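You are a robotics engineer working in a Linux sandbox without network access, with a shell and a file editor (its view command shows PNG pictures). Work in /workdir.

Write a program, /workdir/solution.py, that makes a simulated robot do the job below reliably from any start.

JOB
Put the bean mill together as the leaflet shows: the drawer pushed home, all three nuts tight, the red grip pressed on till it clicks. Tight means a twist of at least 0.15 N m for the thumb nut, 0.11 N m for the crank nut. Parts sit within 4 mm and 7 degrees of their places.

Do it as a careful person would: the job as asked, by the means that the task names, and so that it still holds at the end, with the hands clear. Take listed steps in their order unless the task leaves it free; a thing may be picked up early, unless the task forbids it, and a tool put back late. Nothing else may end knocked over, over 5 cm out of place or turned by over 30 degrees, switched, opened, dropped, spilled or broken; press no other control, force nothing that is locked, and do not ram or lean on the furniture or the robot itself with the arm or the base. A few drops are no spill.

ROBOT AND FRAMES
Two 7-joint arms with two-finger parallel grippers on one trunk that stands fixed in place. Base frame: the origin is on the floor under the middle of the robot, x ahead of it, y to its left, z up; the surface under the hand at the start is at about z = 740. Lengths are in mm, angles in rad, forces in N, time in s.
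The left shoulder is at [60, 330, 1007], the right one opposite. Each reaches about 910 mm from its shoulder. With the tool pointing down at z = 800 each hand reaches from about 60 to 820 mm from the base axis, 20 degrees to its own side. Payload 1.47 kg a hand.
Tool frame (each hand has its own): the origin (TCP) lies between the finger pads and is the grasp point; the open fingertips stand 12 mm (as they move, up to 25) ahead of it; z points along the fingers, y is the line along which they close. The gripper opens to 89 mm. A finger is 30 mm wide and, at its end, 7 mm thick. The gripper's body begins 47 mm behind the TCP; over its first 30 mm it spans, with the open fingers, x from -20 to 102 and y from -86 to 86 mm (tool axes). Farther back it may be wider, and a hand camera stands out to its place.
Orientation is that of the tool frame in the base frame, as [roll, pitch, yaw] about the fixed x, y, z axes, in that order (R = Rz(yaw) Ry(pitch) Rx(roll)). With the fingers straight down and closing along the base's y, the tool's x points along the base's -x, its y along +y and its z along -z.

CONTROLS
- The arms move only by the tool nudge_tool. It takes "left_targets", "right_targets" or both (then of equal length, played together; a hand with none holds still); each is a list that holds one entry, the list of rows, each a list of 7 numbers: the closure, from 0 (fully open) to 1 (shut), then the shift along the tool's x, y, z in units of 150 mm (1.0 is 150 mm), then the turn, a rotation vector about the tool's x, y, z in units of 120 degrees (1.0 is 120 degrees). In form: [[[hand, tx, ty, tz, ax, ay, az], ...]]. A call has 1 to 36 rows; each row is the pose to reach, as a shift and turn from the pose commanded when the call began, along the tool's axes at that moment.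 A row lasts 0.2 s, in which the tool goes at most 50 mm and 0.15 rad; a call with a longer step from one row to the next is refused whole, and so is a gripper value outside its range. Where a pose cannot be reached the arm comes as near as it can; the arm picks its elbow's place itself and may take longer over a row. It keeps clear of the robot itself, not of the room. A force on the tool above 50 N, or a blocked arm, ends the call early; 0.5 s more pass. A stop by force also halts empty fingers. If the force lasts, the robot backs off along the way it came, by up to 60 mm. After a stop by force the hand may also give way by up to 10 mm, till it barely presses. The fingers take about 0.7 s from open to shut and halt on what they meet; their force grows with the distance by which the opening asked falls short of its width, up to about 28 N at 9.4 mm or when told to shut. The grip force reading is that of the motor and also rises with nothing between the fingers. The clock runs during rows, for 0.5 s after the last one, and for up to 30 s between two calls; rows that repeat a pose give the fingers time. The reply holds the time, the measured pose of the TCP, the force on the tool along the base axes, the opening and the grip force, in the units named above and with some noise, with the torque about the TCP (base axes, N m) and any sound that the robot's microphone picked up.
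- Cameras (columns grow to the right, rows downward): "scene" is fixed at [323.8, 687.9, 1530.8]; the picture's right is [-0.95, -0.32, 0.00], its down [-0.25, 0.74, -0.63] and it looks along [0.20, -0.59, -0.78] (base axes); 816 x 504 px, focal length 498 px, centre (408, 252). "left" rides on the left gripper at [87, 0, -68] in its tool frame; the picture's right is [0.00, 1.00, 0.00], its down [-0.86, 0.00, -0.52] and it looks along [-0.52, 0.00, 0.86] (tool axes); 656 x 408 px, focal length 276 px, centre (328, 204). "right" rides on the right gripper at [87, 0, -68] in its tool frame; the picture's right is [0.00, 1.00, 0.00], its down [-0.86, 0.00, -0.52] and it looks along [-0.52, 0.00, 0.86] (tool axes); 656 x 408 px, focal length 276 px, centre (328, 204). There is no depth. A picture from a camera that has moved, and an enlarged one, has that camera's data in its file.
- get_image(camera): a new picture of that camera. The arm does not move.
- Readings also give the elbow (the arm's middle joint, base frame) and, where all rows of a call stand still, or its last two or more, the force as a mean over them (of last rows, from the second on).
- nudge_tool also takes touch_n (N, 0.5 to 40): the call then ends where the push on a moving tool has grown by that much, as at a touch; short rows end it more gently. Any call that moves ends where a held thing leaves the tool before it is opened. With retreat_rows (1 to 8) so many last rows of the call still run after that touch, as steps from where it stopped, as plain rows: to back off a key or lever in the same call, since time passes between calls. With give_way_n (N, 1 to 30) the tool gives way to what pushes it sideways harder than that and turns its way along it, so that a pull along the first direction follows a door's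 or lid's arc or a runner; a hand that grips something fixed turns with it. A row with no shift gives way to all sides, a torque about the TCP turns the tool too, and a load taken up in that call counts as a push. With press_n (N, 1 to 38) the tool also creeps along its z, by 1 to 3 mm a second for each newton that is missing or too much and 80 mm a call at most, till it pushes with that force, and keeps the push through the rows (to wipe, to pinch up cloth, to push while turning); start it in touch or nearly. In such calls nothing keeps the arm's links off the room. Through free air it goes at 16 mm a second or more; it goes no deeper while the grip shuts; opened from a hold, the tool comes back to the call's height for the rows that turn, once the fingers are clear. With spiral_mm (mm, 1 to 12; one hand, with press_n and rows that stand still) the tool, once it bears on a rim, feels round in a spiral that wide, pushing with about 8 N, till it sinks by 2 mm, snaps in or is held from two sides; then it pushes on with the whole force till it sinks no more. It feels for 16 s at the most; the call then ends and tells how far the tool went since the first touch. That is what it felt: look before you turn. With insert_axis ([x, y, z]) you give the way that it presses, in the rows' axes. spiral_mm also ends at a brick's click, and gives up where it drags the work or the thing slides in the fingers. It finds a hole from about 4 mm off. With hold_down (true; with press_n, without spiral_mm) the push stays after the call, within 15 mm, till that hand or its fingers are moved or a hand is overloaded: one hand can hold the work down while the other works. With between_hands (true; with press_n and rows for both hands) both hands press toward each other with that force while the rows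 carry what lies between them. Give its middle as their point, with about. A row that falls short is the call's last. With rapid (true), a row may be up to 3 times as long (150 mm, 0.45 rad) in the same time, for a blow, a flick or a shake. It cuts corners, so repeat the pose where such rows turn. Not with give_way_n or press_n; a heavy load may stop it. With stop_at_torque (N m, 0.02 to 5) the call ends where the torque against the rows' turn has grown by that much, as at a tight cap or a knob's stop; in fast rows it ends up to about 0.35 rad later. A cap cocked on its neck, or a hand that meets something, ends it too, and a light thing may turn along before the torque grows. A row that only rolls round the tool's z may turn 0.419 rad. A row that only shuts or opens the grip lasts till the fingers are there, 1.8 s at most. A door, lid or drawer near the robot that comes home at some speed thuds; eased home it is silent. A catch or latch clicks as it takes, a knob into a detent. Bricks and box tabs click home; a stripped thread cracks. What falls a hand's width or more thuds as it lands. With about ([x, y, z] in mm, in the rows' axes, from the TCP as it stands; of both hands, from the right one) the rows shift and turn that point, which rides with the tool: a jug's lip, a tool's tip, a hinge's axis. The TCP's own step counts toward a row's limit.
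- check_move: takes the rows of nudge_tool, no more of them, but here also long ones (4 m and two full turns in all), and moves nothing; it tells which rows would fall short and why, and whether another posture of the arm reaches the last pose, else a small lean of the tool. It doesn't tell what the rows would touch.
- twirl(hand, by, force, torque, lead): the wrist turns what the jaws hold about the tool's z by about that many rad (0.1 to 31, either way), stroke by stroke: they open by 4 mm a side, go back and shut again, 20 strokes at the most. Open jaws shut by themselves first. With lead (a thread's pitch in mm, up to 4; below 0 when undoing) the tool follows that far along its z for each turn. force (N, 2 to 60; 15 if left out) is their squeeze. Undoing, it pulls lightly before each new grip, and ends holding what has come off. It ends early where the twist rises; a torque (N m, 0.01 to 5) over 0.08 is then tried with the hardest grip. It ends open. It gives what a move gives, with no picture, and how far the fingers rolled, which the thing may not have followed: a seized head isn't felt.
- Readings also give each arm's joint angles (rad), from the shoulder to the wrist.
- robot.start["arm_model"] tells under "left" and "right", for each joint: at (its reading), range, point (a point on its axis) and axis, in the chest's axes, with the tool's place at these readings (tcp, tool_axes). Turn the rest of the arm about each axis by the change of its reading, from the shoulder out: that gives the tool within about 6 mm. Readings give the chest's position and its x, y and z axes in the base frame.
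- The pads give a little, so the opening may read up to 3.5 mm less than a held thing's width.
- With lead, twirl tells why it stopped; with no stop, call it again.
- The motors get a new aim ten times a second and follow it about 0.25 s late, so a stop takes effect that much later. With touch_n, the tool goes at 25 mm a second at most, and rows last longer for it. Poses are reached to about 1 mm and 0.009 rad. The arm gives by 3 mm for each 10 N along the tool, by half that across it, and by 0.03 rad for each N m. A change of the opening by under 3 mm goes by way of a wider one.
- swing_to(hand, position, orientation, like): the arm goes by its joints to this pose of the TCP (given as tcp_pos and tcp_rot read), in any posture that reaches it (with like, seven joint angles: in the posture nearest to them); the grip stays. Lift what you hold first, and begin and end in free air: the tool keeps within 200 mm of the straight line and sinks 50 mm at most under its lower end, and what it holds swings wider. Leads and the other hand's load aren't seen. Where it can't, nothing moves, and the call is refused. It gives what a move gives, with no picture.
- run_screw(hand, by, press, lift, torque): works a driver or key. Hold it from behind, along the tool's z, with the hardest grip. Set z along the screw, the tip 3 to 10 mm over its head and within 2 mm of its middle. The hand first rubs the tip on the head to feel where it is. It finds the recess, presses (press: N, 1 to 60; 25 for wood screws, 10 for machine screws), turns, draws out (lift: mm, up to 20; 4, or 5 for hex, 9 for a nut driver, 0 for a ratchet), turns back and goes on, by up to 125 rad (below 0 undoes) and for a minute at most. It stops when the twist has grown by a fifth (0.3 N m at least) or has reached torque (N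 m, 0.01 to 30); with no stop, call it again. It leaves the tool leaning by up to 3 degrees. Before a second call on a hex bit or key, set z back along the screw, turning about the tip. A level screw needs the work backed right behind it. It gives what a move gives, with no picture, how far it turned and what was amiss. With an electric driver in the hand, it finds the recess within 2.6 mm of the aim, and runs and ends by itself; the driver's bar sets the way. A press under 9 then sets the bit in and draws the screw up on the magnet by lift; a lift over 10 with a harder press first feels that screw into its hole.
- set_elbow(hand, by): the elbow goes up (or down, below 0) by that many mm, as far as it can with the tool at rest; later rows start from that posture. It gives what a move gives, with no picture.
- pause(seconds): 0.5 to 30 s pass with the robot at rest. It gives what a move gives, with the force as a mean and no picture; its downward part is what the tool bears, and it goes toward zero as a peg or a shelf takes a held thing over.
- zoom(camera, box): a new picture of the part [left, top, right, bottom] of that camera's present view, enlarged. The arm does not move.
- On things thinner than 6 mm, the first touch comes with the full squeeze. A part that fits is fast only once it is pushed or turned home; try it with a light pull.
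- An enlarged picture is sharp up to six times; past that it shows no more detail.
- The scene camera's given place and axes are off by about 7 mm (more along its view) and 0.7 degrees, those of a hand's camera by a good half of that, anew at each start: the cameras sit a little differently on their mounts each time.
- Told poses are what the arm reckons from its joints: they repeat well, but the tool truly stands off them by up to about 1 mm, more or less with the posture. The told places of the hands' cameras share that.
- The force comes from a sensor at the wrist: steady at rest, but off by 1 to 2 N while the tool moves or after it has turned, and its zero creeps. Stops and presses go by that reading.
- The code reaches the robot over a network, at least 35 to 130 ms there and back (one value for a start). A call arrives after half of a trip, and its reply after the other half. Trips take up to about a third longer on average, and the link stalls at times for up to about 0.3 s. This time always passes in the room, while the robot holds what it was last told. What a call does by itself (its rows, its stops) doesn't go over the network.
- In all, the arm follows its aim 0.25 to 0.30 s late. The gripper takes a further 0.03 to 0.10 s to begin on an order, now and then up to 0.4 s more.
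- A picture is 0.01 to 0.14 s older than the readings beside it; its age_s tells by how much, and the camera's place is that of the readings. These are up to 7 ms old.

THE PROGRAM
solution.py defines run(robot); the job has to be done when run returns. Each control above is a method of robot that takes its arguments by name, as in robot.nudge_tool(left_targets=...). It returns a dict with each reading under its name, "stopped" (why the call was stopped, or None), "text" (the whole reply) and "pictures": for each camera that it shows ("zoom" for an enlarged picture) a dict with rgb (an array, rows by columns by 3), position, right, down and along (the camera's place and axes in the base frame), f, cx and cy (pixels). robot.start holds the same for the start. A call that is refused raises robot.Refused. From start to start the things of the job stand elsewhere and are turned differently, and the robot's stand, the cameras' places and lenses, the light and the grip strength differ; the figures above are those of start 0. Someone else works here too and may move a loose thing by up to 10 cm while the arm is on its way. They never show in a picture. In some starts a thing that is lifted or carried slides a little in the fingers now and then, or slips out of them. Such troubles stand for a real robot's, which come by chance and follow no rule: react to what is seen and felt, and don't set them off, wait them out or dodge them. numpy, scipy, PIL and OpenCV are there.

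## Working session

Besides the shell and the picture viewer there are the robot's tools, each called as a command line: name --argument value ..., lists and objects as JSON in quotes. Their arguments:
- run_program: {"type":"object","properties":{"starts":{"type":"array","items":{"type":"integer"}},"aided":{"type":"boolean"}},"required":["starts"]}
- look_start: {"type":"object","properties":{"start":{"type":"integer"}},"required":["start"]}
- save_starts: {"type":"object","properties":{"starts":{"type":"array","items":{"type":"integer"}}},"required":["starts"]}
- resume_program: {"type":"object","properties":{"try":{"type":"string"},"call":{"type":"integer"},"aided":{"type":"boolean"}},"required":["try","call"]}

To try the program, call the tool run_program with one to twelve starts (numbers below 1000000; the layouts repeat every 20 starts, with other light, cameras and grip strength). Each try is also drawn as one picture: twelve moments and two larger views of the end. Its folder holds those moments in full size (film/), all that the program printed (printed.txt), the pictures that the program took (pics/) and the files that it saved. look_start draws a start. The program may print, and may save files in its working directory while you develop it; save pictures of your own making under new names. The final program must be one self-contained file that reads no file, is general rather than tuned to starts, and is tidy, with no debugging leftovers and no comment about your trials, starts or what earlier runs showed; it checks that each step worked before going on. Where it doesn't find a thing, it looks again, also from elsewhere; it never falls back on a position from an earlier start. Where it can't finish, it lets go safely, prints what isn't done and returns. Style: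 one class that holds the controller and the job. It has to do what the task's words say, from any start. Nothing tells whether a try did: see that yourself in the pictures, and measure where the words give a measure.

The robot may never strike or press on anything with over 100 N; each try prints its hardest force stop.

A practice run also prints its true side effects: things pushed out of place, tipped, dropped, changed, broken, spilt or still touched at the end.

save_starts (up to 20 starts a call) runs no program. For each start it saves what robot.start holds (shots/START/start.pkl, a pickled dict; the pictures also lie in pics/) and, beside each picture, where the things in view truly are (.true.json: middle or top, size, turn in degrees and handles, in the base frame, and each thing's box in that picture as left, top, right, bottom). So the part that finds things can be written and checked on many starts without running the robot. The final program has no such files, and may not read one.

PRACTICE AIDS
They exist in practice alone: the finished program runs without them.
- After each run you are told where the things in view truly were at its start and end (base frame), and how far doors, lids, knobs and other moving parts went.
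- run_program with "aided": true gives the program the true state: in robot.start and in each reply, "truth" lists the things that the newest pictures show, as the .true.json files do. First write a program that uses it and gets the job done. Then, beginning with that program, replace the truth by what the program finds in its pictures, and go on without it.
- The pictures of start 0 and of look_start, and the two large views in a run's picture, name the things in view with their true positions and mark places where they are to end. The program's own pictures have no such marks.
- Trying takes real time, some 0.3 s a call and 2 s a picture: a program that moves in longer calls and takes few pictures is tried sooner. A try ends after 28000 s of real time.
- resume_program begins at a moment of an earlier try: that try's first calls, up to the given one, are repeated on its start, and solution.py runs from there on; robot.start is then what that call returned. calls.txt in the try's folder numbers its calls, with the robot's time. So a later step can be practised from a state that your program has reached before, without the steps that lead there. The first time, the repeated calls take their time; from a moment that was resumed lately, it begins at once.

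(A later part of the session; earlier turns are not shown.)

```bash
cd /workdir; cat src/d_arm.py src/e_ctl.py src/z_run.py
```

```text
# ----------------------------------------------------------------------------------- kinematics

def make_arm(model, chest):
    tool = at(*model["tcp"])
    tool[:3, :3] = Rotation.from_matrix(np.transpose(model["tool_axes"])).as_matrix()
    return SimpleNamespace(rest=np.array(model["at"]), limits=np.array(model["range"]), tool=chest @ tool,
                           points=carry(chest, model["point"]), axes=unit(np.array(model["axis"]) @ chest[:3, :3].T),
                           sense=np.sign(tool[:3, 2] @ model["axis"][6]))


def forward(arm, joints):
    """Tool poses and Jacobians for rows of joint angles."""
    poses, axes, points = np.tile(np.eye(4), (len(joints), 1, 1)), [], []
    for axis, point, angles in zip(arm.axes, arm.points, (joints - arm.rest).T):
        axes.append(poses[:, :3, :3] @ axis)
        points.append(poses[:, :3, :3] @ point + poses[:, :3, 3])
        link = np.tile(np.eye(4), (len(joints), 1, 1))
        link[:, :3, :3] = Rotation.from_rotvec(angles[:, None] * axis).as_matrix()
        link[:, :3, 3] = point - link[:, :3, :3] @ point
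        poses = poses @ link
    poses, axes, points = poses @ arm.tool, np.stack(axes, 1), np.stack(points, 1)
    return poses, np.concatenate([np.cross(axes, poses[:, None, :3, 3] - points), 200 * axes], 2).swapaxes(1, 2)


def postures(arm, poses):
    """Elbow-up joint angles for tool poses, and the slack (rad) of each: below 0 it is out of reach."""
    poses = np.asarray(poses)
    out = poses[:, :2, 3] - 200 * poses[:, :2, 2] - arm.points[0, :2]
    joints = np.tile([0, 0.2, 0, 1.9, 0, 1.0, 0], (len(poses), 1))
    joints[:, 0] = np.arctan2(out[:, 1], out[:, 0]) * arm.axes[0, 2]
    for _ in range(30):
        now, jacobians = forward(arm, joints)
        slide = poses[:, :3, 3] - now[:, :3, 3]
        error = np.c_[slide, 200 * np.cross(now[:, :3, 2], poses[:, :3, 2])]
        tipping = np.eye(3) - now[:, :3, 2, None] * now[:, None, :3, 2]
        jacobians[:, 3:] = tipping @ jacobians[:, 3:]
        jacobians[:, :, 2] = 0
        flipped = jacobians.swapaxes(1, 2)
        step = np.linalg.solve(flipped @ jacobians + 200 * np.eye(7), flipped @ error[..., None])[..., 0]
        joints += step / np.maximum(1, np.abs(step).max(1, keepdims=True) / 0.4)
    roll = np.arctan2((poses[:, :3, 0] * now[:, :3, 1]).sum(1), (poses[:, :3, 0] * now[:, :3, 0]).sum(1))
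    swivel = 0.9 * np.clip(joints[:, 1] - 0.15, -0.6, 0.25)
    joints[:, 6] = wrapped(joints[:, 6] + roll * arm.sense + swivel)
    spare = np.minimum(joints - arm.limits[:, 0] - (0.2, 0.2, 0, 0.75, 0.2, 0.2, 0.45),
                       arm.limits[:, 1] - joints - (0.2, 0.2, 0, 0.15, 0.2, 0.2, 0.45))
    return joints, np.where(length(error) < 3, spare.min(1), -1.0)


# ------------------------------------------------------------------------------- the controller

class BeanMill:
    """Controls the robot through the job.

    A step that goes wrong raises RuntimeError; the step is then begun again from a fresh look.
    """

    def __init__(self, robot):
        start = robot.start
        chest = at(*start["chest position"])
        chest[:3, :3] = np.transpose(start["chest axes"])
        self.robot = robot
        self.state = dict(start)
        self.arms = {hand: make_arm(start["arm_model"][hand], chest) for hand in HANDS}
        self.lenses = {hand: make_view(start["pictures"][hand]) for hand in HANDS}
        self.told_mount = {hand: inverse(self.tool(hand)) @ self.lenses[hand].camera for hand in HANDS}
        self.correction = {hand: np.eye(4) for hand in HANDS}
        self.asked = {hand: FULLY_OPEN for hand in HANDS}
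        self.held = {hand: None for hand in HANDS}
        self.things = []
        self.last_seen = {}
        self.table = 740.0
        self.ground = None
        self.fence = np.zeros((1, 3))
        self.clicked = False

    # ---------------------------------------------------------------------- readings and moves

    def call(self, control, **arguments):
        try:
            reply = getattr(self.robot, control)(**arguments)
        except self.robot.Refused as refusal:
            raise RuntimeError(f"{control} was refused: {refusal}") from None
        self.state.update(reply)
        for sound in re.findall(r"\b(snap|click|pop)\b", reply["text"]):
            self.clicked = sound != "pop"
        for hand, load in self.held.items():
            if load:
                load.pose = self.tool(hand) @ load.grasp
                if self.width(hand) < min(0.45 * load.hold.width - 0.8, 4):
                    self.held[hand] = None
                    self.forget(load)
                    raise RuntimeError(f"the {load.name} slipped out of the fingers")
        return reply

    def tool(self, hand):
        pose = at(*self.state[f"{hand}_tcp_pos"])
        pose[:3, :3] = Rotation.from_euler("xyz", self.state[f"{hand}_tcp_rot"]).as_matrix()
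        return pose

    def width(self, hand):
        return self.state[f"{hand}_gripper_width"]

    def force(self, hand):
        return np.array(self.state[f"{hand}_wrist_force"])

    def slack(self, hand, poses):
        return postures(self.arms[hand], poses)[1]

    def play(self, hand, poses, **options):
        """One call that takes the tool through poses, a row for each."""
        now = inverse(self.tool(hand))
        closure = float(np.clip(1 - self.asked[hand] / FULLY_OPEN, 0, 1))
        rows = []
        for pose in poses:
            shift, spin = difference(np.eye(4), now @ pose)
            rows.append([closure, *(shift / 150).tolist(), *(spin / np.radians(120)).tolist()])
        return self.call("nudge_tool", **{f"{hand}_targets": [rows]}, **options)

    def follow(self, hand, corners, step=40.0, **options):
        """Moves through poses in straight pieces, in as few calls as fit; ends at the first stop."""
        rows, last = [], self.tool(hand)
        for corner in corners:
            shift, spin = difference(last, corner)
            count = int(max(length(shift) / step, length(spin) / 0.13)) + 1
            rows += [nudged(last, shift * k / count, spin * k / count) for k in range(1, count + 1)]
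            last = corner
        while True:
            turned = np.array([length(difference(self.tool(hand), row)[1]) for row in rows[:36]])
            count = np.argmax(np.r_[turned, PI] > 2.4)
            reply = self.play(hand, rows[:count], **options)
            rows = rows[count:]
            if not rows or reply["stopped"] or "out of reach" in reply["text"]:
                return reply

    def shift(self, hand, vector, step=40.0, **options):
        return self.follow(hand, [nudged(self.tool(hand), vector)], step, **options)

    def open_to(self, hand, opening, rows=1):
        self.asked[hand] = opening
        return self.play(hand, [self.tool(hand)] * rows)

    def settle(self, hand, goal, spot=(0, 0, 0)):
        """Corrects the tool's pose until a spot that rides on it is where the goal puts it."""
        for enough in (0.3, 0.4, 0.55, 0.7):
            now = self.tool(hand)
            miss = carry(goal, spot) - carry(now, spot)
            if length(miss * (1, 1, 0.3)) < enough:
                return
            self.play(hand, [nudged(now, miss * 0.8)] * 2)

    def cloud(self, without=()):
        """Points on all that the hands must keep clear of."""
        return np.vstack([self.fence] + [points_of(thing) for thing in self.standing(without)])

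    def standing(self, without=()):
        return [thing for thing in self.things if all(thing is not other for other in (*without, *self.held.values()))]

    def crossing(self, hand, start, goal):
        """The way between two tool poses, round the shoulder and within the wrist's range."""
        arm, shift = self.arms[hand], goal[:3, 3] - start[:3, 3]
        shoulder = arm.points[0, :2]
        nearest = min(280, length(start[:2, 3] - shoulder), length(goal[:2, 3] - shoulder))
        tipping = unit(np.cross(start[:3, 2], goal[:3, 2])) * lean_of(inverse(start) @ goal)
        short, ways = yaw_of(inverse(nudged(start, 0, tipping)) @ goal), []
        for roll in (short, short - 2 * PI, short + 2 * PI):
            count = int(max(length(shift) / 28, np.hypot(roll, length(tipping)) / 0.105)) + 1
            way = [nudged(start, shift * s, tipping * s) @ at(yaw=roll * s) for s in np.linspace(0, 1, count + 1)]
            for pose in way:
                out = pose[:2, 3] - shoulder
                pose[:2, 3] = shoulder + out * max(1, nearest / length(out))
                from_ends = min(length(pose[:2, 3] - end[:2, 3]) for end in (start, goal))
                pose[2, 3] = max(pose[2, 3], self.table + min(3 * from_ends, 130))
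            wrist = np.unwrap(np.r_[self.state[f"{hand}_joint angles"][6], postures(arm, way)[0][:, 6]])[1:]
            excess = wrist - np.clip(wrist, min(-2.6, wrist[0], wrist[-1]), max(2.6, wrist[0], wrist[-1]))
            way = [pose @ at(yaw=-arm.sense * angle) for pose, angle in zip(way, excess)]
            ways.append((abs(wrist[-1]) > PI, len(way), way))
        return min(ways, key=lambda entry: entry[:2])[2]

    def cleared(self, hand, poses, margins=16.0):
        """Some tool poses, each raised till the hand and its load clear everything by its margin."""
        load, cloud, result = self.held[hand], self.cloud(), []
        tree, opening = cKDTree(cloud), max(self.width(hand), self.asked[hand])

        def gap(pose):
            points = carry(pose @ load.grasp, load.shape.cloud) if load else carry(pose, [(0, 0, 20)])
            return min(hand_gap(pose, opening, cloud, 1), tree.query(points, distance_upper_bound=30)[0].min())

        for pose, margin in zip(poses, np.broadcast_to(margins, len(poses))):
            while gap(pose) < margin and pose[2, 3] < self.table + 420:
                pose = raised(pose, 6)
            result.append(pose)
        return result

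    def travel(self, hand, goal):
        """Goes to a pose in an arch over all that stands in the way."""
        way = self.crossing(hand, self.tool(hand), goal)
        numbers = np.arange(len(way))
        way = self.cleared(hand, way, np.minimum(8 * np.minimum(numbers, numbers[::-1]), 20))
        heights = maximum_filter1d([pose[2, 3] for pose in way], 3)
        arch = np.minimum(np.maximum.accumulate(heights), np.maximum.accumulate(heights[::-1])[::-1])
        way = [raised(pose, height - pose[2, 3]) for pose, height in zip(way, arch)]
        reply = self.follow(hand, [way[0], *way, way[-1], goal], 32 if self.held[hand] else 45)
        if reply["stopped"] or length(self.tool(hand)[:3, 3] - goal[:3, 3]) > 5:
            raise RuntimeError(f"the {hand} hand did not get where it was sent")
        self.lift_elbow(hand)

    def lift_elbow(self, hand):
        """Brings the elbow back up where it has drifted to the side."""
        _, pitch, twist = self.state[f"{hand}_joint angles"][:3]
        if abs(np.sin(pitch) * np.sin(twist)) > 0.5:
            self.call("set_elbow", hand=hand, by=200)

    # --------------------------------------------------------------------------------- looking

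    def camera_at(self, hand, tool):
        """The whole view that a hand's camera has from a tool pose, without a picture."""
        lens = self.lenses[hand]
        return SimpleNamespace(camera=tool @ self.told_mount[hand] @ self.correction[hand], f=lens.f,
                               centre=lens.centre, size=lens.size)

    def look(self, hand, points=None, margin=10.0):
        """Takes a picture, enlarged to some points and a margin round them."""
        if points is None:
            picture = self.call("get_image", camera=hand)["pictures"][hand]
        else:
            whole = self.camera_at(hand, self.tool(hand))
            pixels = np.clip(project(whole, points), 0, whole.size)
            extent = np.ptp(pixels, axis=0) + 2 * margin * pixels_per_mm(whole, np.mean(points, axis=0))
            half = whole.size / 2 * np.clip((extent / whole.size).max(), 1 / 6, 1)
            middle = np.clip((pixels.min(0) + pixels.max(0)) / 2, half, whole.size - half)
            picture = self.call("zoom", camera=hand, box=np.r_[middle - half, middle + half].tolist())
            picture = picture["pictures"]["zoom"]
        view = make_view(picture, self.correction[hand])
        view.hand, view.covers = hand, [body(hand_shape(self.width(hand)), self.tool(hand)), *self.standing()]
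        view.covers += [body(load.shape, load.pose) for load in self.held.values() if load]
        return view

    def calibrate(self, hand, least):
        """Finds how a camera truly sits on its mount, from where it sees the open fingers."""
        tool, fingers = self.tool(hand), finger_shape(self.width(hand))
        views = [self.look(hand, half, 12) for half in np.array_split(carry(tool, fingers.points), 2)]
        for view in views:
            view.covers = []
        camera, found = views[0].camera, []
        for roll in (-0.014, -0.007, 0, 0.007, 0.014):
            for nearest in range(-21, 21, 7):
                poses = [moved_in(camera, tool, (0, 0, nearest + depth, 0, 0, roll)) for depth in range(7)]
                seen = search(fingers, poses, disc(14, 0.5) @ camera[:3, :3].T, views, 0.5)
                seen = fit(fingers, seen, views, (5, 5, 5, 0.01, 0.01, 0.01), 1.0)
                found.append((agreement(fingers, seen, views, 0.1), seen))
        score, seen = best_of(found)
        if score < least:
            return False
        self.correction[hand] = self.correction[hand] @ inverse(camera) @ tool @ inverse(seen) @ camera
        return True

    def rest_pose(self, hand):
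        shoulder = self.arms[hand].points[0]
        side = np.sign(shoulder[1])
        return at(shoulder[0] + 290, shoulder[1] + 110 * side, self.table + 340, PI) @ DOWN

    def unfold(self):
        """Moves both hands aside and up, into the elbow-up posture that all planning assumes."""
        for hand in HANDS:
            self.shift(hand, self.rest_pose(hand)[:3, 3] - self.tool(hand)[:3, 3])
        for hand in HANDS:
            self.swing(hand, self.rest_pose(hand))

    def swing(self, hand, goal):
        self.call("swing_to", hand=hand, position=goal[:3, 3].tolist(),
                  orientation=Rotation.from_matrix(goal[:3, :3]).as_euler("xyz").tolist(),
                  like=postures(self.arms[hand], [goal])[0][0].tolist())


    def flipped(self, hand):
        return abs(self.state[f"{hand}_joint angles"][4]) > 1.6

    def rest(self, hand):
        if length(self.tool(hand)[:3, 3] - self.rest_pose(hand)[:3, 3]) > 20:
            self.travel(hand, self.rest_pose(hand))
        if self.flipped(hand) or abs(self.state[f"{hand}_joint angles"][2]) > 1.0:
            self.swing(hand, self.rest_pose(hand))

    def make_room_for(self, hand):
        """Takes the other hand out of the way, and this one out of a posture with the wrist bent the wrong way."""
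        self.rest(HANDS[hand == "left"])
        if self.flipped(hand) and not self.held[hand]:
            self.rest(hand)



def run(robot):
    BeanMill(robot).assemble()
```

```bash
cd /workdir; cat src/f_find.py
```

```text
    # --------------------------------------------------------------------------------- finding

    def visit(self, hand, x, y, tilt):
        """Takes a hand's camera high above a place."""
        pose = at(x, y, self.table + 345, PI) @ DOWN @ turn(y=tilt)
        self.make_room_for(hand)
        self.asked[hand] = 0 if self.held[hand] else FULLY_OPEN
        self.travel(hand, nudged(pose, (x - (pose @ self.told_mount[hand])[0, 3], 0, 0)))

    def survey(self, offset):
        """Pictures of the whole table, from stations moved to the side by an offset."""
        views = []
        for number, (hand, y) in enumerate(LANES):
            for x, tilt, stretch in ROWS[::(-1) ** number]:
                self.visit(hand, x, y + offset, tilt)
                for side in (-1, 1):
                    corners = [(a, y + offset + side * b, self.table + 10) for a in stretch for b in (-50, 330)]
                    views.append(self.look(hand, corners, 0))
        return views

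    def views_of(self, point, margin):
        """Pictures of what lies around a point, from three sides."""
        hand, x, views = HANDS[int(point[1] < 0)], np.clip(point[0] + 40, 420, 640), []
        tilt = np.clip(0.42 + np.arctan2(point[0] - x, self.table + 420 - point[2]), 0.1, 0.6)
        for y in sorted(np.clip(point[1], -330, 330) + (-110, 0, 110), reverse=self.tool(hand)[1, 3] > point[1]):
            self.visit(hand, x, y, tilt)
            views.append(self.look(hand, [point], margin))
        return views

    def missing(self):
        names = list(INVENTORY)
        for thing in self.things:
            names.remove(thing.name)
        return names

    def add(self, name, pose):
        last = self.last_seen.get(name, pose)
        thing = SimpleNamespace(name=name, shape=SHAPES[name], pose=last, home=pose[:3, 3], fitted=False)
        self.things.insert(0, thing)
        self.relocate(thing, pose)
        return thing

    def relocate(self, thing, pose):
        """Notes a thing's new pose. The parts that are fitted go with the stand."""
        for other in self.things:
            if thing.name == "stand" and other.fitted:
                other.pose = pose @ inverse(thing.pose) @ other.pose
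        thing.pose = pose

    def forget(self, thing):
        self.last_seen[thing.name] = thing.pose
        self.things = [other for other in self.things if other is not thing]

    def stands(self, pose):
        return lean_of(pose) < 0.08 and abs(pose[2, 3] - self.table) < 5

    def grounded(self, name, pose):
        """A measured pose, put right on the table if it is close to that."""
        gap = carry(pose, SHAPES[name].cloud)[:, 2].min() - self.table
        if abs(gap) > 4 or name == "spindle" and lean_of(pose) < TUMBLED:
            return pose
        return at(*pose[:2, 3], self.table, yaw_of(pose)) if self.stands(pose) else raised(pose, -gap)

    def spots(self, step, ledges):
        """A grid of places on the free table and, if asked, on the ledges above it."""
        grid = np.mgrid[150:1000:step, -500:600:step, self.table:self.table + 1].reshape(3, -1).T
        grid = grid[cKDTree(self.cloud()[:, :2]).query(grid[:, :2], distance_upper_bound=9)[0] > 8]
        return np.vstack([grid] + [carry(thing.pose, np.unique(surface(ledge, step), axis=0))
                                   for thing in self.things for ledge in LEDGES.get(thing.name, ()) if ledges])

    def recognise(self, views):
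        """Finds the things as they are laid out, upright on the table, the most striking first."""
        for name in self.missing():
            form = SHAPES[name]
            if name == "spindle":
                holes = [raised(thing.pose, 4) for thing in self.things if thing.name == "block"]
                score, pose = (1, holes[0]) if holes else (0, None)
            else:
                score, pose = sightings(form, views, self.spots(1.7 * form.blur, False), form.blur)[0]
            if score > 0.25:
                blank(form, self.add(name, pose).pose, views)

    def clues(self, name, views, spots, count):
        """Poses in which a lost thing may rest on some spots, or below where it was last seen; the best first."""
        form = SHAPES[name]
        attitudes = (UPRIGHT, SIDES[name], DOWN) if name in SIDES else (UPRIGHT,)
        found = [entry for attitude in ((SIDES[name],) if name == "spindle" else attitudes)
                 for entry in sightings(form, views, spots, form.blur, attitude, count)]
        above = [self.last_seen[name]] if name in self.last_seen else []
        above += [raised(thing.pose, 4) for thing in self.things if (name, thing.name) == ("spindle", "block")]
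        for pose in above:
            falls = [raised(pose, -depth) for depth in np.arange(-3, pose[2, 3] - self.table + 3, 3)]
            pose = search(form, falls or [pose], disc(8, 1), views, form.blur / 2)
            found.append((agreement(form, pose, views, form.blur / 2) + 0.05, pose))
        return [pose for score, pose in sorted(found, key=lambda entry: -entry[0]) if score > 0.12]

    def examine(self, name, guess):
        """Score and pose of a thing near a guess, from a closer look."""
        form = SHAPES[name]
        middle, base = carry(guess, form.middle), carry(guess, form.cloud)[:, 2].min()
        views = self.views_of(middle, form.radius + 25)
        spots = disc(12, 1.7 * form.blur) + (*middle[:2], base)
        return best_of([pin_down(form, pose, views) for pose in (guess, *self.clues(name, views, spots, 1))])

    def find_lost(self, views):
        """Looks for the missing things in some views, however they may lie, and examines what might be them."""
        for thing in self.things:
            if thing.name not in LEDGES:
                blank(thing.shape, thing.pose, views)
        for name in self.missing():
            form, tried = SHAPES[name], []
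            for guess in self.clues(name, views, self.spots(1.7 * form.blur, True), 6):
                middle = carry(guess, form.middle)
                if len(tried) < 3 and all(length(middle - other) > 15 for other in tried):
                    tried.append(middle)
                    score, pose = self.examine(name, guess)
                    if score > 0.3:
                        blank(form, self.add(name, self.grounded(name, pose)).pose, views)
                        break

    def take_stock(self):
        """Calibrates the cameras, finds the things, and notes how far the table is known to be there and free."""
        for hand, y in LANES[::-2]:
            for x, tilt, least in ((560, 0.55, 0.55), (420, 0.1, 0.5), (480, 0.35, 0.35)):
                self.visit(hand, x, y, tilt)
                if self.calibrate(hand, least):
                    break
            else:
                raise RuntimeError(f"the {hand} camera could not be calibrated")
        self.things = []
        self.recognise(self.survey(0))
        for offset in (-60, 60):
            if self.missing():
                self.find_lost(self.survey(offset))
        self.thing("stand")
        points = np.vstack([points_of(thing) for thing in self.things])
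        self.ground = ConvexHull(points[points[:, 2] < self.table + 3, :2]).equations
        far, left = points[:, :2].max(0)
        walls = (box(far + 20, far + 20, -700, 700, 0, 400), box(200, far, left + 60, left + 260, 55, 55))
        self.fence = np.vstack([surface(wall, 14) for wall in walls]) + (0, 0, self.table)

    def thing(self, name, fitted=None):
        """A thing by its name, if asked a fitted or a loose one. One that is lost is looked for."""
        for offset in (30, -60, None):
            for thing in self.things:
                if thing.name == name and fitted in (None, thing.fitted):
                    return thing
            if offset is not None:
                self.find_lost(self.survey(offset))
        raise RuntimeError(f"no {name} is to be found")

    def look_around(self, place):
        """Checks the loose things around a place, and finds those again that have moved."""
        views = self.views_of((*place, self.table + 10), 160)
        for thing in self.standing():
            if not thing.fitted and thing.name != "leaflet" and length(thing.pose[:2, 3] - place) < 140:
                shown = sum(len(edges[0]) for _, edges in sighted(thing.shape, thing.pose, views))
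                if not self.refit(thing, views, (3, 3, 0, 0, 0, 0.05), 6, least=0.28):
                    if shown > len(thing.shape.points) / 2:
                        self.forget(thing)
        for view in views:
            view.covers = view.covers[:1] + self.standing()
        self.find_lost(views)

    def refit(self, thing, views, freedom, radius=0.0, guesses=None, least=0.22):
        """Measures a thing anew and tells whether it is there.

        It is taken to be close to its old pose, unless it is seen clearly better at one of some guesses,
        each shifted by up to a radius.
        """
        form = thing.shape
        poses = [fit(form, thing.pose, views, freedom, 1.0)]
        if radius or guesses:
            guess = search(form, guesses or [thing.pose], disc(radius, 0.6), views, 0.5)
            poses.append(fit(form, guess, views, freedom, 0.8))
        scores = [agreement(form, pose, views) - 0.015 * number for number, pose in enumerate(poses)]
        if max(scores) < least:
            return False
        self.relocate(thing, poses[np.argmax(scores)])
        return True
```

```bash
cd /workdir; cat src/g_handle.py
```

```text
    # -------------------------------------------------------------------------------- planning

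    def effort(self, hand, poses, opening, cloud, rise, slant=1.05):
        """How awkward it is to come down on each of an array of tool poses; infinite where it can't be done."""
        costs = np.full(poses.shape[:-2], np.inf)
        steep = (poses[..., 2, 2] < -np.cos(slant)) & (np.abs(poses[..., 2, 1]) < 0.6)
        if not steep.any():
            return costs
        _, first, back = np.unique(poses[steep].round(2) + 0, axis=0, return_index=True, return_inverse=True)
        distinct = poses[steep][first]
        joints, slack = postures(self.arms[hand], np.concatenate([distinct, raised(distinct, rise)]))
        slack, (bend, roll) = slack.reshape(2, -1).min(0), np.abs(joints[:len(distinct), 5:].T)
        across = -np.sign(self.arms[hand].points[0, 1]) * distinct[:, 1, 3]
        cost = 3 * np.maximum(0.3 - np.minimum(slack, bend), 0) + 0.15 * roll + np.maximum(across, 0) / 300
        for number, pose in enumerate(distinct):
            possible = slack[number] > 0 and across[number] < 260 and hand_bottom(pose, opening) > self.table
            gap = hand_gap(pose, opening, cloud) if possible else 0
            cost[number] += 12 / gap + 6 * abs(pose[2, 1]) if gap > 3 else np.inf
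        costs[steep] = cost[back.ravel()]
        return costs

    def easiest(self, hands, poses, opening, cloud):
        """The cost, the hand and the pose for the least awkward of some tool poses."""
        costs = np.array([self.effort(hand, np.array(poses), opening, cloud, 60, 1.25) for hand in hands])
        hand, number = np.unravel_index(costs.argmin(), costs.shape)
        return costs.min(), hands[hand], poses[number]

    def holder(self, part):
        return next((hand for hand in HANDS if self.held[hand] is part), None)

    def choices(self, part, spare_holds):
        """The ways to grip a part: an extra cost, the hold and its grasps."""
        if self.holder(part):
            yield 0, part.hold, inverse(part.grasp)[None]
            return
        for number, way in enumerate([HOLDS[part.name], *spare_holds]):
            for tilt in (0, 0.25, -0.25, 0.4, 0.55, -0.55):
                yield max(4 * tilt, -6 * tilt) + 3 * number, way, grasps(way, tilt)
        if lean_of(part.pose) > TUMBLED:
            way = hold(WAISTS[part.name][0], None)
            for extra, inset, depth in ((0, 0, 8), (1.5, 10, 6), (4, 13, 3)):
                options = level_roll(part.pose) @ turning_grasps(part.name, inset, depth)
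                yield extra, way, options[[hand_gap(grasp, way.opening, part.shape.cloud) > 3 for grasp in options]]
            if part.shape.height < 60:
                yield 5, hold(part.shape.height, None), level_roll(part.pose) @ endwise_grasps(part.shape.height)

    def plan(self, part, goals, rise, spare_holds):
        """The easiest way to take a part to one of some poses, or None: its cost, hand, hold, grasp and goal."""
        threaded = part.name in ("cone burr", "auger") and goals[0][2, 3] > self.table + 60
        cloud, best = self.cloud([part, self.thing("spindle")] if threaded else [part]), None
        for extra, way, options in self.choices(part, spare_holds):
            for hand in [self.holder(part)] if self.holder(part) else HANDS:
                if best and best.cost < extra + 0.6:
                    continue
                taking = np.full(len(options), float(extra))
                if not self.holder(part):
                    taking += self.effort(hand, part.pose @ options, way.opening, cloud, 70)
                usable = options[np.isfinite(taking)]
                cost = self.effort(hand, np.array(goals)[:, None] @ usable, way.width + 9, cloud, rise)
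                cost += taking[np.isfinite(taking)]
                if cost.min(initial=np.inf) < (best.cost if best else np.inf):
                    goal, grasp = np.unravel_index(cost.argmin(), cost.shape)
                    best = SimpleNamespace(cost=cost.min(), hand=hand, hold=way, grasp=usable[grasp], goal=goals[goal])
        return best

    def room_for(self, thing, pose, others):
        """How far a thing at a pose is from a tree of level points, up to 40 mm; 0 if it might be off the table."""
        points = carry(pose, thing.shape.cloud[::len(thing.shape.cloud) // 80 + 1])[:, :2]
        on_table = (points @ self.ground[:, :2].T + self.ground[:, 2]).max() < 0
        return min(others.query(points, distance_upper_bound=40)[0].min(), 40) if on_table else 0

    def free_places(self, part, attitudes, near, taboo):
        """Groups of poses in which a part can rest clear of all else and of some taboo points, the best first."""
        others = cKDTree(np.vstack([self.cloud([part]), taboo])[:, :2])
        level = self.table + (11 if lean_of(part.pose) > TUMBLED else 0)
        attitudes, places = [resting(part.shape, attitude) for attitude in attitudes], []
        for x, y, _ in disc(400, 20) + (*near, 0):
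            poses = at(x, y, level) @ attitudes
            rooms = np.array([self.room_for(part, pose, others) for pose in poses])
            if rooms.max() > 12:
                places.append((np.hypot(x - near[0], y - near[1]) - 5 * rooms.max(), poses[rooms > 0.8 * rooms.max()]))
        places = [poses for _, poses in sorted(places, key=lambda entry: entry[0])]
        return [np.vstack(group) for group in (places[:4], places[4:40:4], places[40:400:30]) if group]

    def can_raise(self, part, lying, cloud):
        """Whether a hand can come at a lying part from the side of its top, to stand it up."""
        spot = at(*carry(lying, part.shape.middle), np.arctan2(lying[1, 2], lying[0, 2])) @ turn(y=0.75)
        poses = [spot @ at(yaw=side) @ DOWN @ at(z=-25) for side in (0, PI)]
        return self.easiest(HANDS, poses, WAISTS[part.name][0] + 14, cloud)[0] < 3

    def resting_places(self, part, near, taboo):
        """Groups of poses in which to put a part down, as nearly upright as a quarter turn can bring it.

        One that has tumbled may else go on its side, or as it is, to a place where it is easier to get at.
        """
        turns, lean = np.array([at(yaw=angle) for angle in np.arange(8) * PI / 4]), lean_of(part.pose)
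        if part.name != "spindle" and lean < 2:
            righted = nudged(part.pose, 0, unit(np.cross(part.pose[:3, 2], (0, 0, 1))) * min(lean, 1.5))
            yield from self.free_places(part, turns @ righted, near, taboo)
        elif part.name == "spindle" and self.holder(part):
            yield raised(self.thing("block").pose, 4) @ turns
        if lean > TUMBLED:
            side = turn(y=lean - 1.5) if lean > 2.5 and part.name not in ("bridge", "crank") else SIDES[part.name]
            sides = np.vstack([at(yaw=heading) @ side @ turns for heading in np.arange(4) * PI / 2])
            cloud, taboo = self.cloud([part]), np.vstack([taboo, points_of(part)])
            for group in self.free_places(part, sides @ inverse(level_roll(part.pose)), near, taboo):
                yield [pose for pose in group if self.can_raise(part, pose, cloud)]
            yield from self.free_places(part, turns @ part.pose, near, taboo)

    # -------------------------------------------------------------------------------- handling

    def measure_part(self, hand, part):
        form = part.shape
        if abs(part.pose[2, 2]) < 0.97 or part.name in ("stand", "block", "drawer", "bridge", "crank"):
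            turns = np.linspace(-0.08, 0.08, 7)
        else:
            turns = yaws(form, 1.5)
        view = self.look(hand, points_of(part), 12)
        if not self.refit(part, [view], (3, 3, 0, 0, 0, 0.1), 7, [nudged(part.pose, 0, (0, 0, yaw)) for yaw in turns]):
            raise RuntimeError(f"the {part.name} is not where it was")

    def close_on(self, part, plan, clear):
        hand, way, goal = plan.hand, plan.hold, part.pose @ plan.grasp
        self.follow(hand, [drawn_back(goal, clear)])
        touched = self.follow(hand, [drawn_back(goal, 0.5)], 5, touch_n=6)["stopped"]
        if touched and self.tool(hand)[2, 3] > goal[2, 3] + 2.5:
            raise RuntimeError(f"the fingers met something on the way to the {part.name}")
        self.open_to(hand, 0, 2)
        if abs(self.width(hand) + 1 - way.width) > way.leeway:
            raise RuntimeError(f"the fingers did not close on the {part.name}")
        part.grasp = inverse(self.tool(hand)) @ part.pose
        part.grasp[1, 3] = inverse(plan.grasp)[1, 3]
        part.hold, part.bias, self.held[hand] = way, 0.0, part

    def take_hold(self, part, goals, rise, spare_holds=()):
        """Grips a part so that it can go to one of some poses; gives the plan, or None if there is no way to."""
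        for _ in range(3):
            plan = self.plan(part, goals, rise, spare_holds)
            if plan is None or self.holder(part):
                return plan
            planned = part.pose @ plan.grasp
            clear = points_of(part)[:, 2].max() - hand_bottom(planned, plan.hold.opening) + 6
            self.make_room_for(plan.hand)
            self.asked[plan.hand] = plan.hold.opening
            self.travel(plan.hand, drawn_back(planned, clear + 25))
            self.measure_part(plan.hand, part)
            if length(difference(planned, part.pose @ plan.grasp)[1]) < 0.3:
                self.close_on(part, plan, clear)
                return plan
        raise RuntimeError(f"it is not clear how the {part.name} is turned")

    def pick_up(self, part, goals, rise, spare_holds=()):
        """Like take_hold, and lifts the part after noting how it looks in the fingers."""
        lifted, plan = self.holder(part), self.take_hold(part, goals, rise, spare_holds)
        if plan is None or lifted:
            return plan
        hand, tool = plan.hand, self.tool(plan.hand)
        view = self.look(hand, points_of(part), 12)
        if self.refit(part, [view], (1, 1, 0, 0, 0, 0.05), 3, least=0.18):
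            seeming, pinch = in_fingers(part.shape, part.pose, view, tool, 0.1)[1], carry(tool, (0, 0, 22))
            sunk = carry(seeming @ inverse(part.pose), pinch)[2] - pinch[2]
            part.bias = np.clip(sunk / min(unit(pinch - view.camera[:3, 3])[2], -0.5), -3, 3)
            part.grasp = inverse(tool) @ part.pose
        if self.follow(hand, self.cleared(hand, [raised(tool, 30)], 8), 8, touch_n=14)["stopped"]:
            self.follow(hand, [tool], 3, touch_n=20)
            self.let_go(hand, 10)
            raise RuntimeError(f"the {part.name} is stuck")
        return plan

    def look_at_load(self, hand):
        """Checks how the held part sits in the fingers; tells whether it has slid.

        One picture tells a part's distance poorly, so the error in that is taken from when it was gripped.
        """
        part, tool = self.held[hand], self.tool(hand)
        view = self.look(hand, points_of(part), 12)
        bias = part.bias * unit(carry(tool, (0, 0, 22)) - view.camera[:3, 3])
        before = nudged(part.pose, bias)
        score, pose = in_fingers(part.shape, before, view, tool, 0.45)
        if score < 0.18:
            raise RuntimeError(f"the {part.name} is not seen in the fingers")
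        same = fit(part.shape, before, [view], (0.3, 0.3, 0, 0, 0, 0), 0.6, view.camera)
        slid = agreement(part.shape, same, [view], 0.3) < score - 0.05 or length(difference(before, same)[0]) > 1
        part.pose = nudged(pose if slid else same, -bias)
        part.grasp = inverse(tool) @ part.pose
        return slid

    def let_go(self, hand, rise):
        part, self.held[hand] = self.held[hand], None
        self.open_to(hand, max(part.hold.width, self.width(hand)) + 9, 2)
        self.follow(hand, [drawn_back(self.tool(hand), rise)], 15)

    def carry_to(self, hand, poses, step=40.0, **options):
        """Moves the held part through poses; tells whether it met something."""
        grasp = inverse(self.held[hand].grasp)
        return bool(self.follow(hand, [pose @ grasp for pose in poses], step, **options)["stopped"])

    def hover(self, hand, pose):
        """Brings the held part exactly to a pose."""
        grasp = self.held[hand].grasp
        self.carry_to(hand, [pose], 12)
        self.settle(hand, pose @ inverse(grasp), grasp[:3, 3])

    def set_aside(self, part, near, taboo=np.empty((0, 3)), tries=3):
        """Puts a part on a free place of the table, upright if it can; tells whether there is a way to."""
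        sure, spare_holds = self.stands(part.pose), SPARE_HOLDS.get(part.name, ())
        groups = (goals for goals in self.resting_places(part, near, taboo) if len(goals))
        plan = next(filter(None, (self.pick_up(part, goals, 60, spare_holds) for goals in groups)), None)
        if plan is None:
            return False
        hand, goal = plan.hand, plan.goal
        self.travel(hand, raised(goal, 30) @ inverse(part.grasp))
        try:
            self.look_at_load(hand)
        except RuntimeError:
            if not self.held[hand]:
                raise
            sure = False
        self.hover(hand, raised(goal, 25))
        if self.carry_to(hand, [raised(goal, 8)], 4, touch_n=5):
            if tries > 1:
                self.shift(hand, (0, 0, 30), 8)
                return self.set_aside(part, near, np.vstack([taboo, points_of(part)]), tries - 1)
        else:
            self.carry_to(hand, [raised(goal, -18)], 1.5, touch_n=4)
        self.let_go(hand, part.shape.height + 20)
        if sure and self.stands(part.pose):
            part.pose = goal
        else:
            self.forget(part)
            self.look_around(goal[:2, 3])
        return True

    def slide(self, thing, goals):
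        """Slides the stand or the block over the table to one of some poses; tells whether there is a way to."""
        before, plan = thing.pose, self.take_hold(thing, goals, 60)
        if plan is None:
            return False
        self.shift(plan.hand, (plan.goal[:3, 3] - thing.pose[:3, 3]) * (1, 1, 0), 3)
        self.let_go(plan.hand, thing.shape.height - plan.hold.spot[2] + 20)
        for rider in self.standing([thing]):
            if length(rider.pose[:2, 3] - before[:2, 3]) < 10:
                rider.pose = thing.pose @ inverse(before) @ rider.pose
        return True

    def thin_out(self, part):
        """Moves the nearest thing that hems a part in; tells whether there is one that can be moved."""
        own = cKDTree(points_of(part)[:, :2])
        gaps = [(own.query(points_of(thing)[:, :2])[0].min(), thing) for thing in self.standing([part])]
        for gap, thing in sorted((entry for entry in gaps if entry[0] < 70), key=lambda entry: entry[0]):
            if thing.name == "block" or thing.name == "stand" and not self.part_at("spindle", SEATS["spindle"].pose):
                riders = [other for other in self.things if other.name == "spindle" or other.fitted]
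                others = cKDTree(self.cloud([thing, part, *riders])[:, :2])
                goals = [at(*thing.home + shift, yaw_of(thing.pose)) for shift in disc(LEEWAY, 6)]
                goals = [goal for goal in goals if self.room_for(thing, goal, own) > gap + 5
                         and self.room_for(thing, goal, others) > 6 and length((goal - thing.pose)[:2, 3]) > 10]
                if goals and self.slide(thing, sorted(goals, key=lambda goal: -length((goal - part.pose)[:2, 3]))[:3]):
                    return True
            elif thing.name in SEATS and thing.name != "spindle" and not thing.fitted:
                if self.set_aside(thing, thing.pose[:2, 3], disc(70 + part.shape.radius, 10) + points_of(part).mean(0)):
                    return True
        return False

    def fetch(self, name, goals, rise):
        """Takes up a loose part so that it can go to one of some poses on the stand; gives the hand and that pose."""
        for _ in range(7):
            part, stand = self.thing(name, False), self.thing("stand").pose
            if name == "spindle" or self.holder(part) or self.stands(part.pose):
                plan = self.pick_up(part, [stand @ goal for goal in goals], rise)
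                if plan:
                    return plan.hand, inverse(stand) @ plan.goal
            if not (self.set_aside(part, BETWEEN_HANDS) or self.thin_out(part)):
                break
        raise RuntimeError(f"no hand can take the {name} to its place")
```

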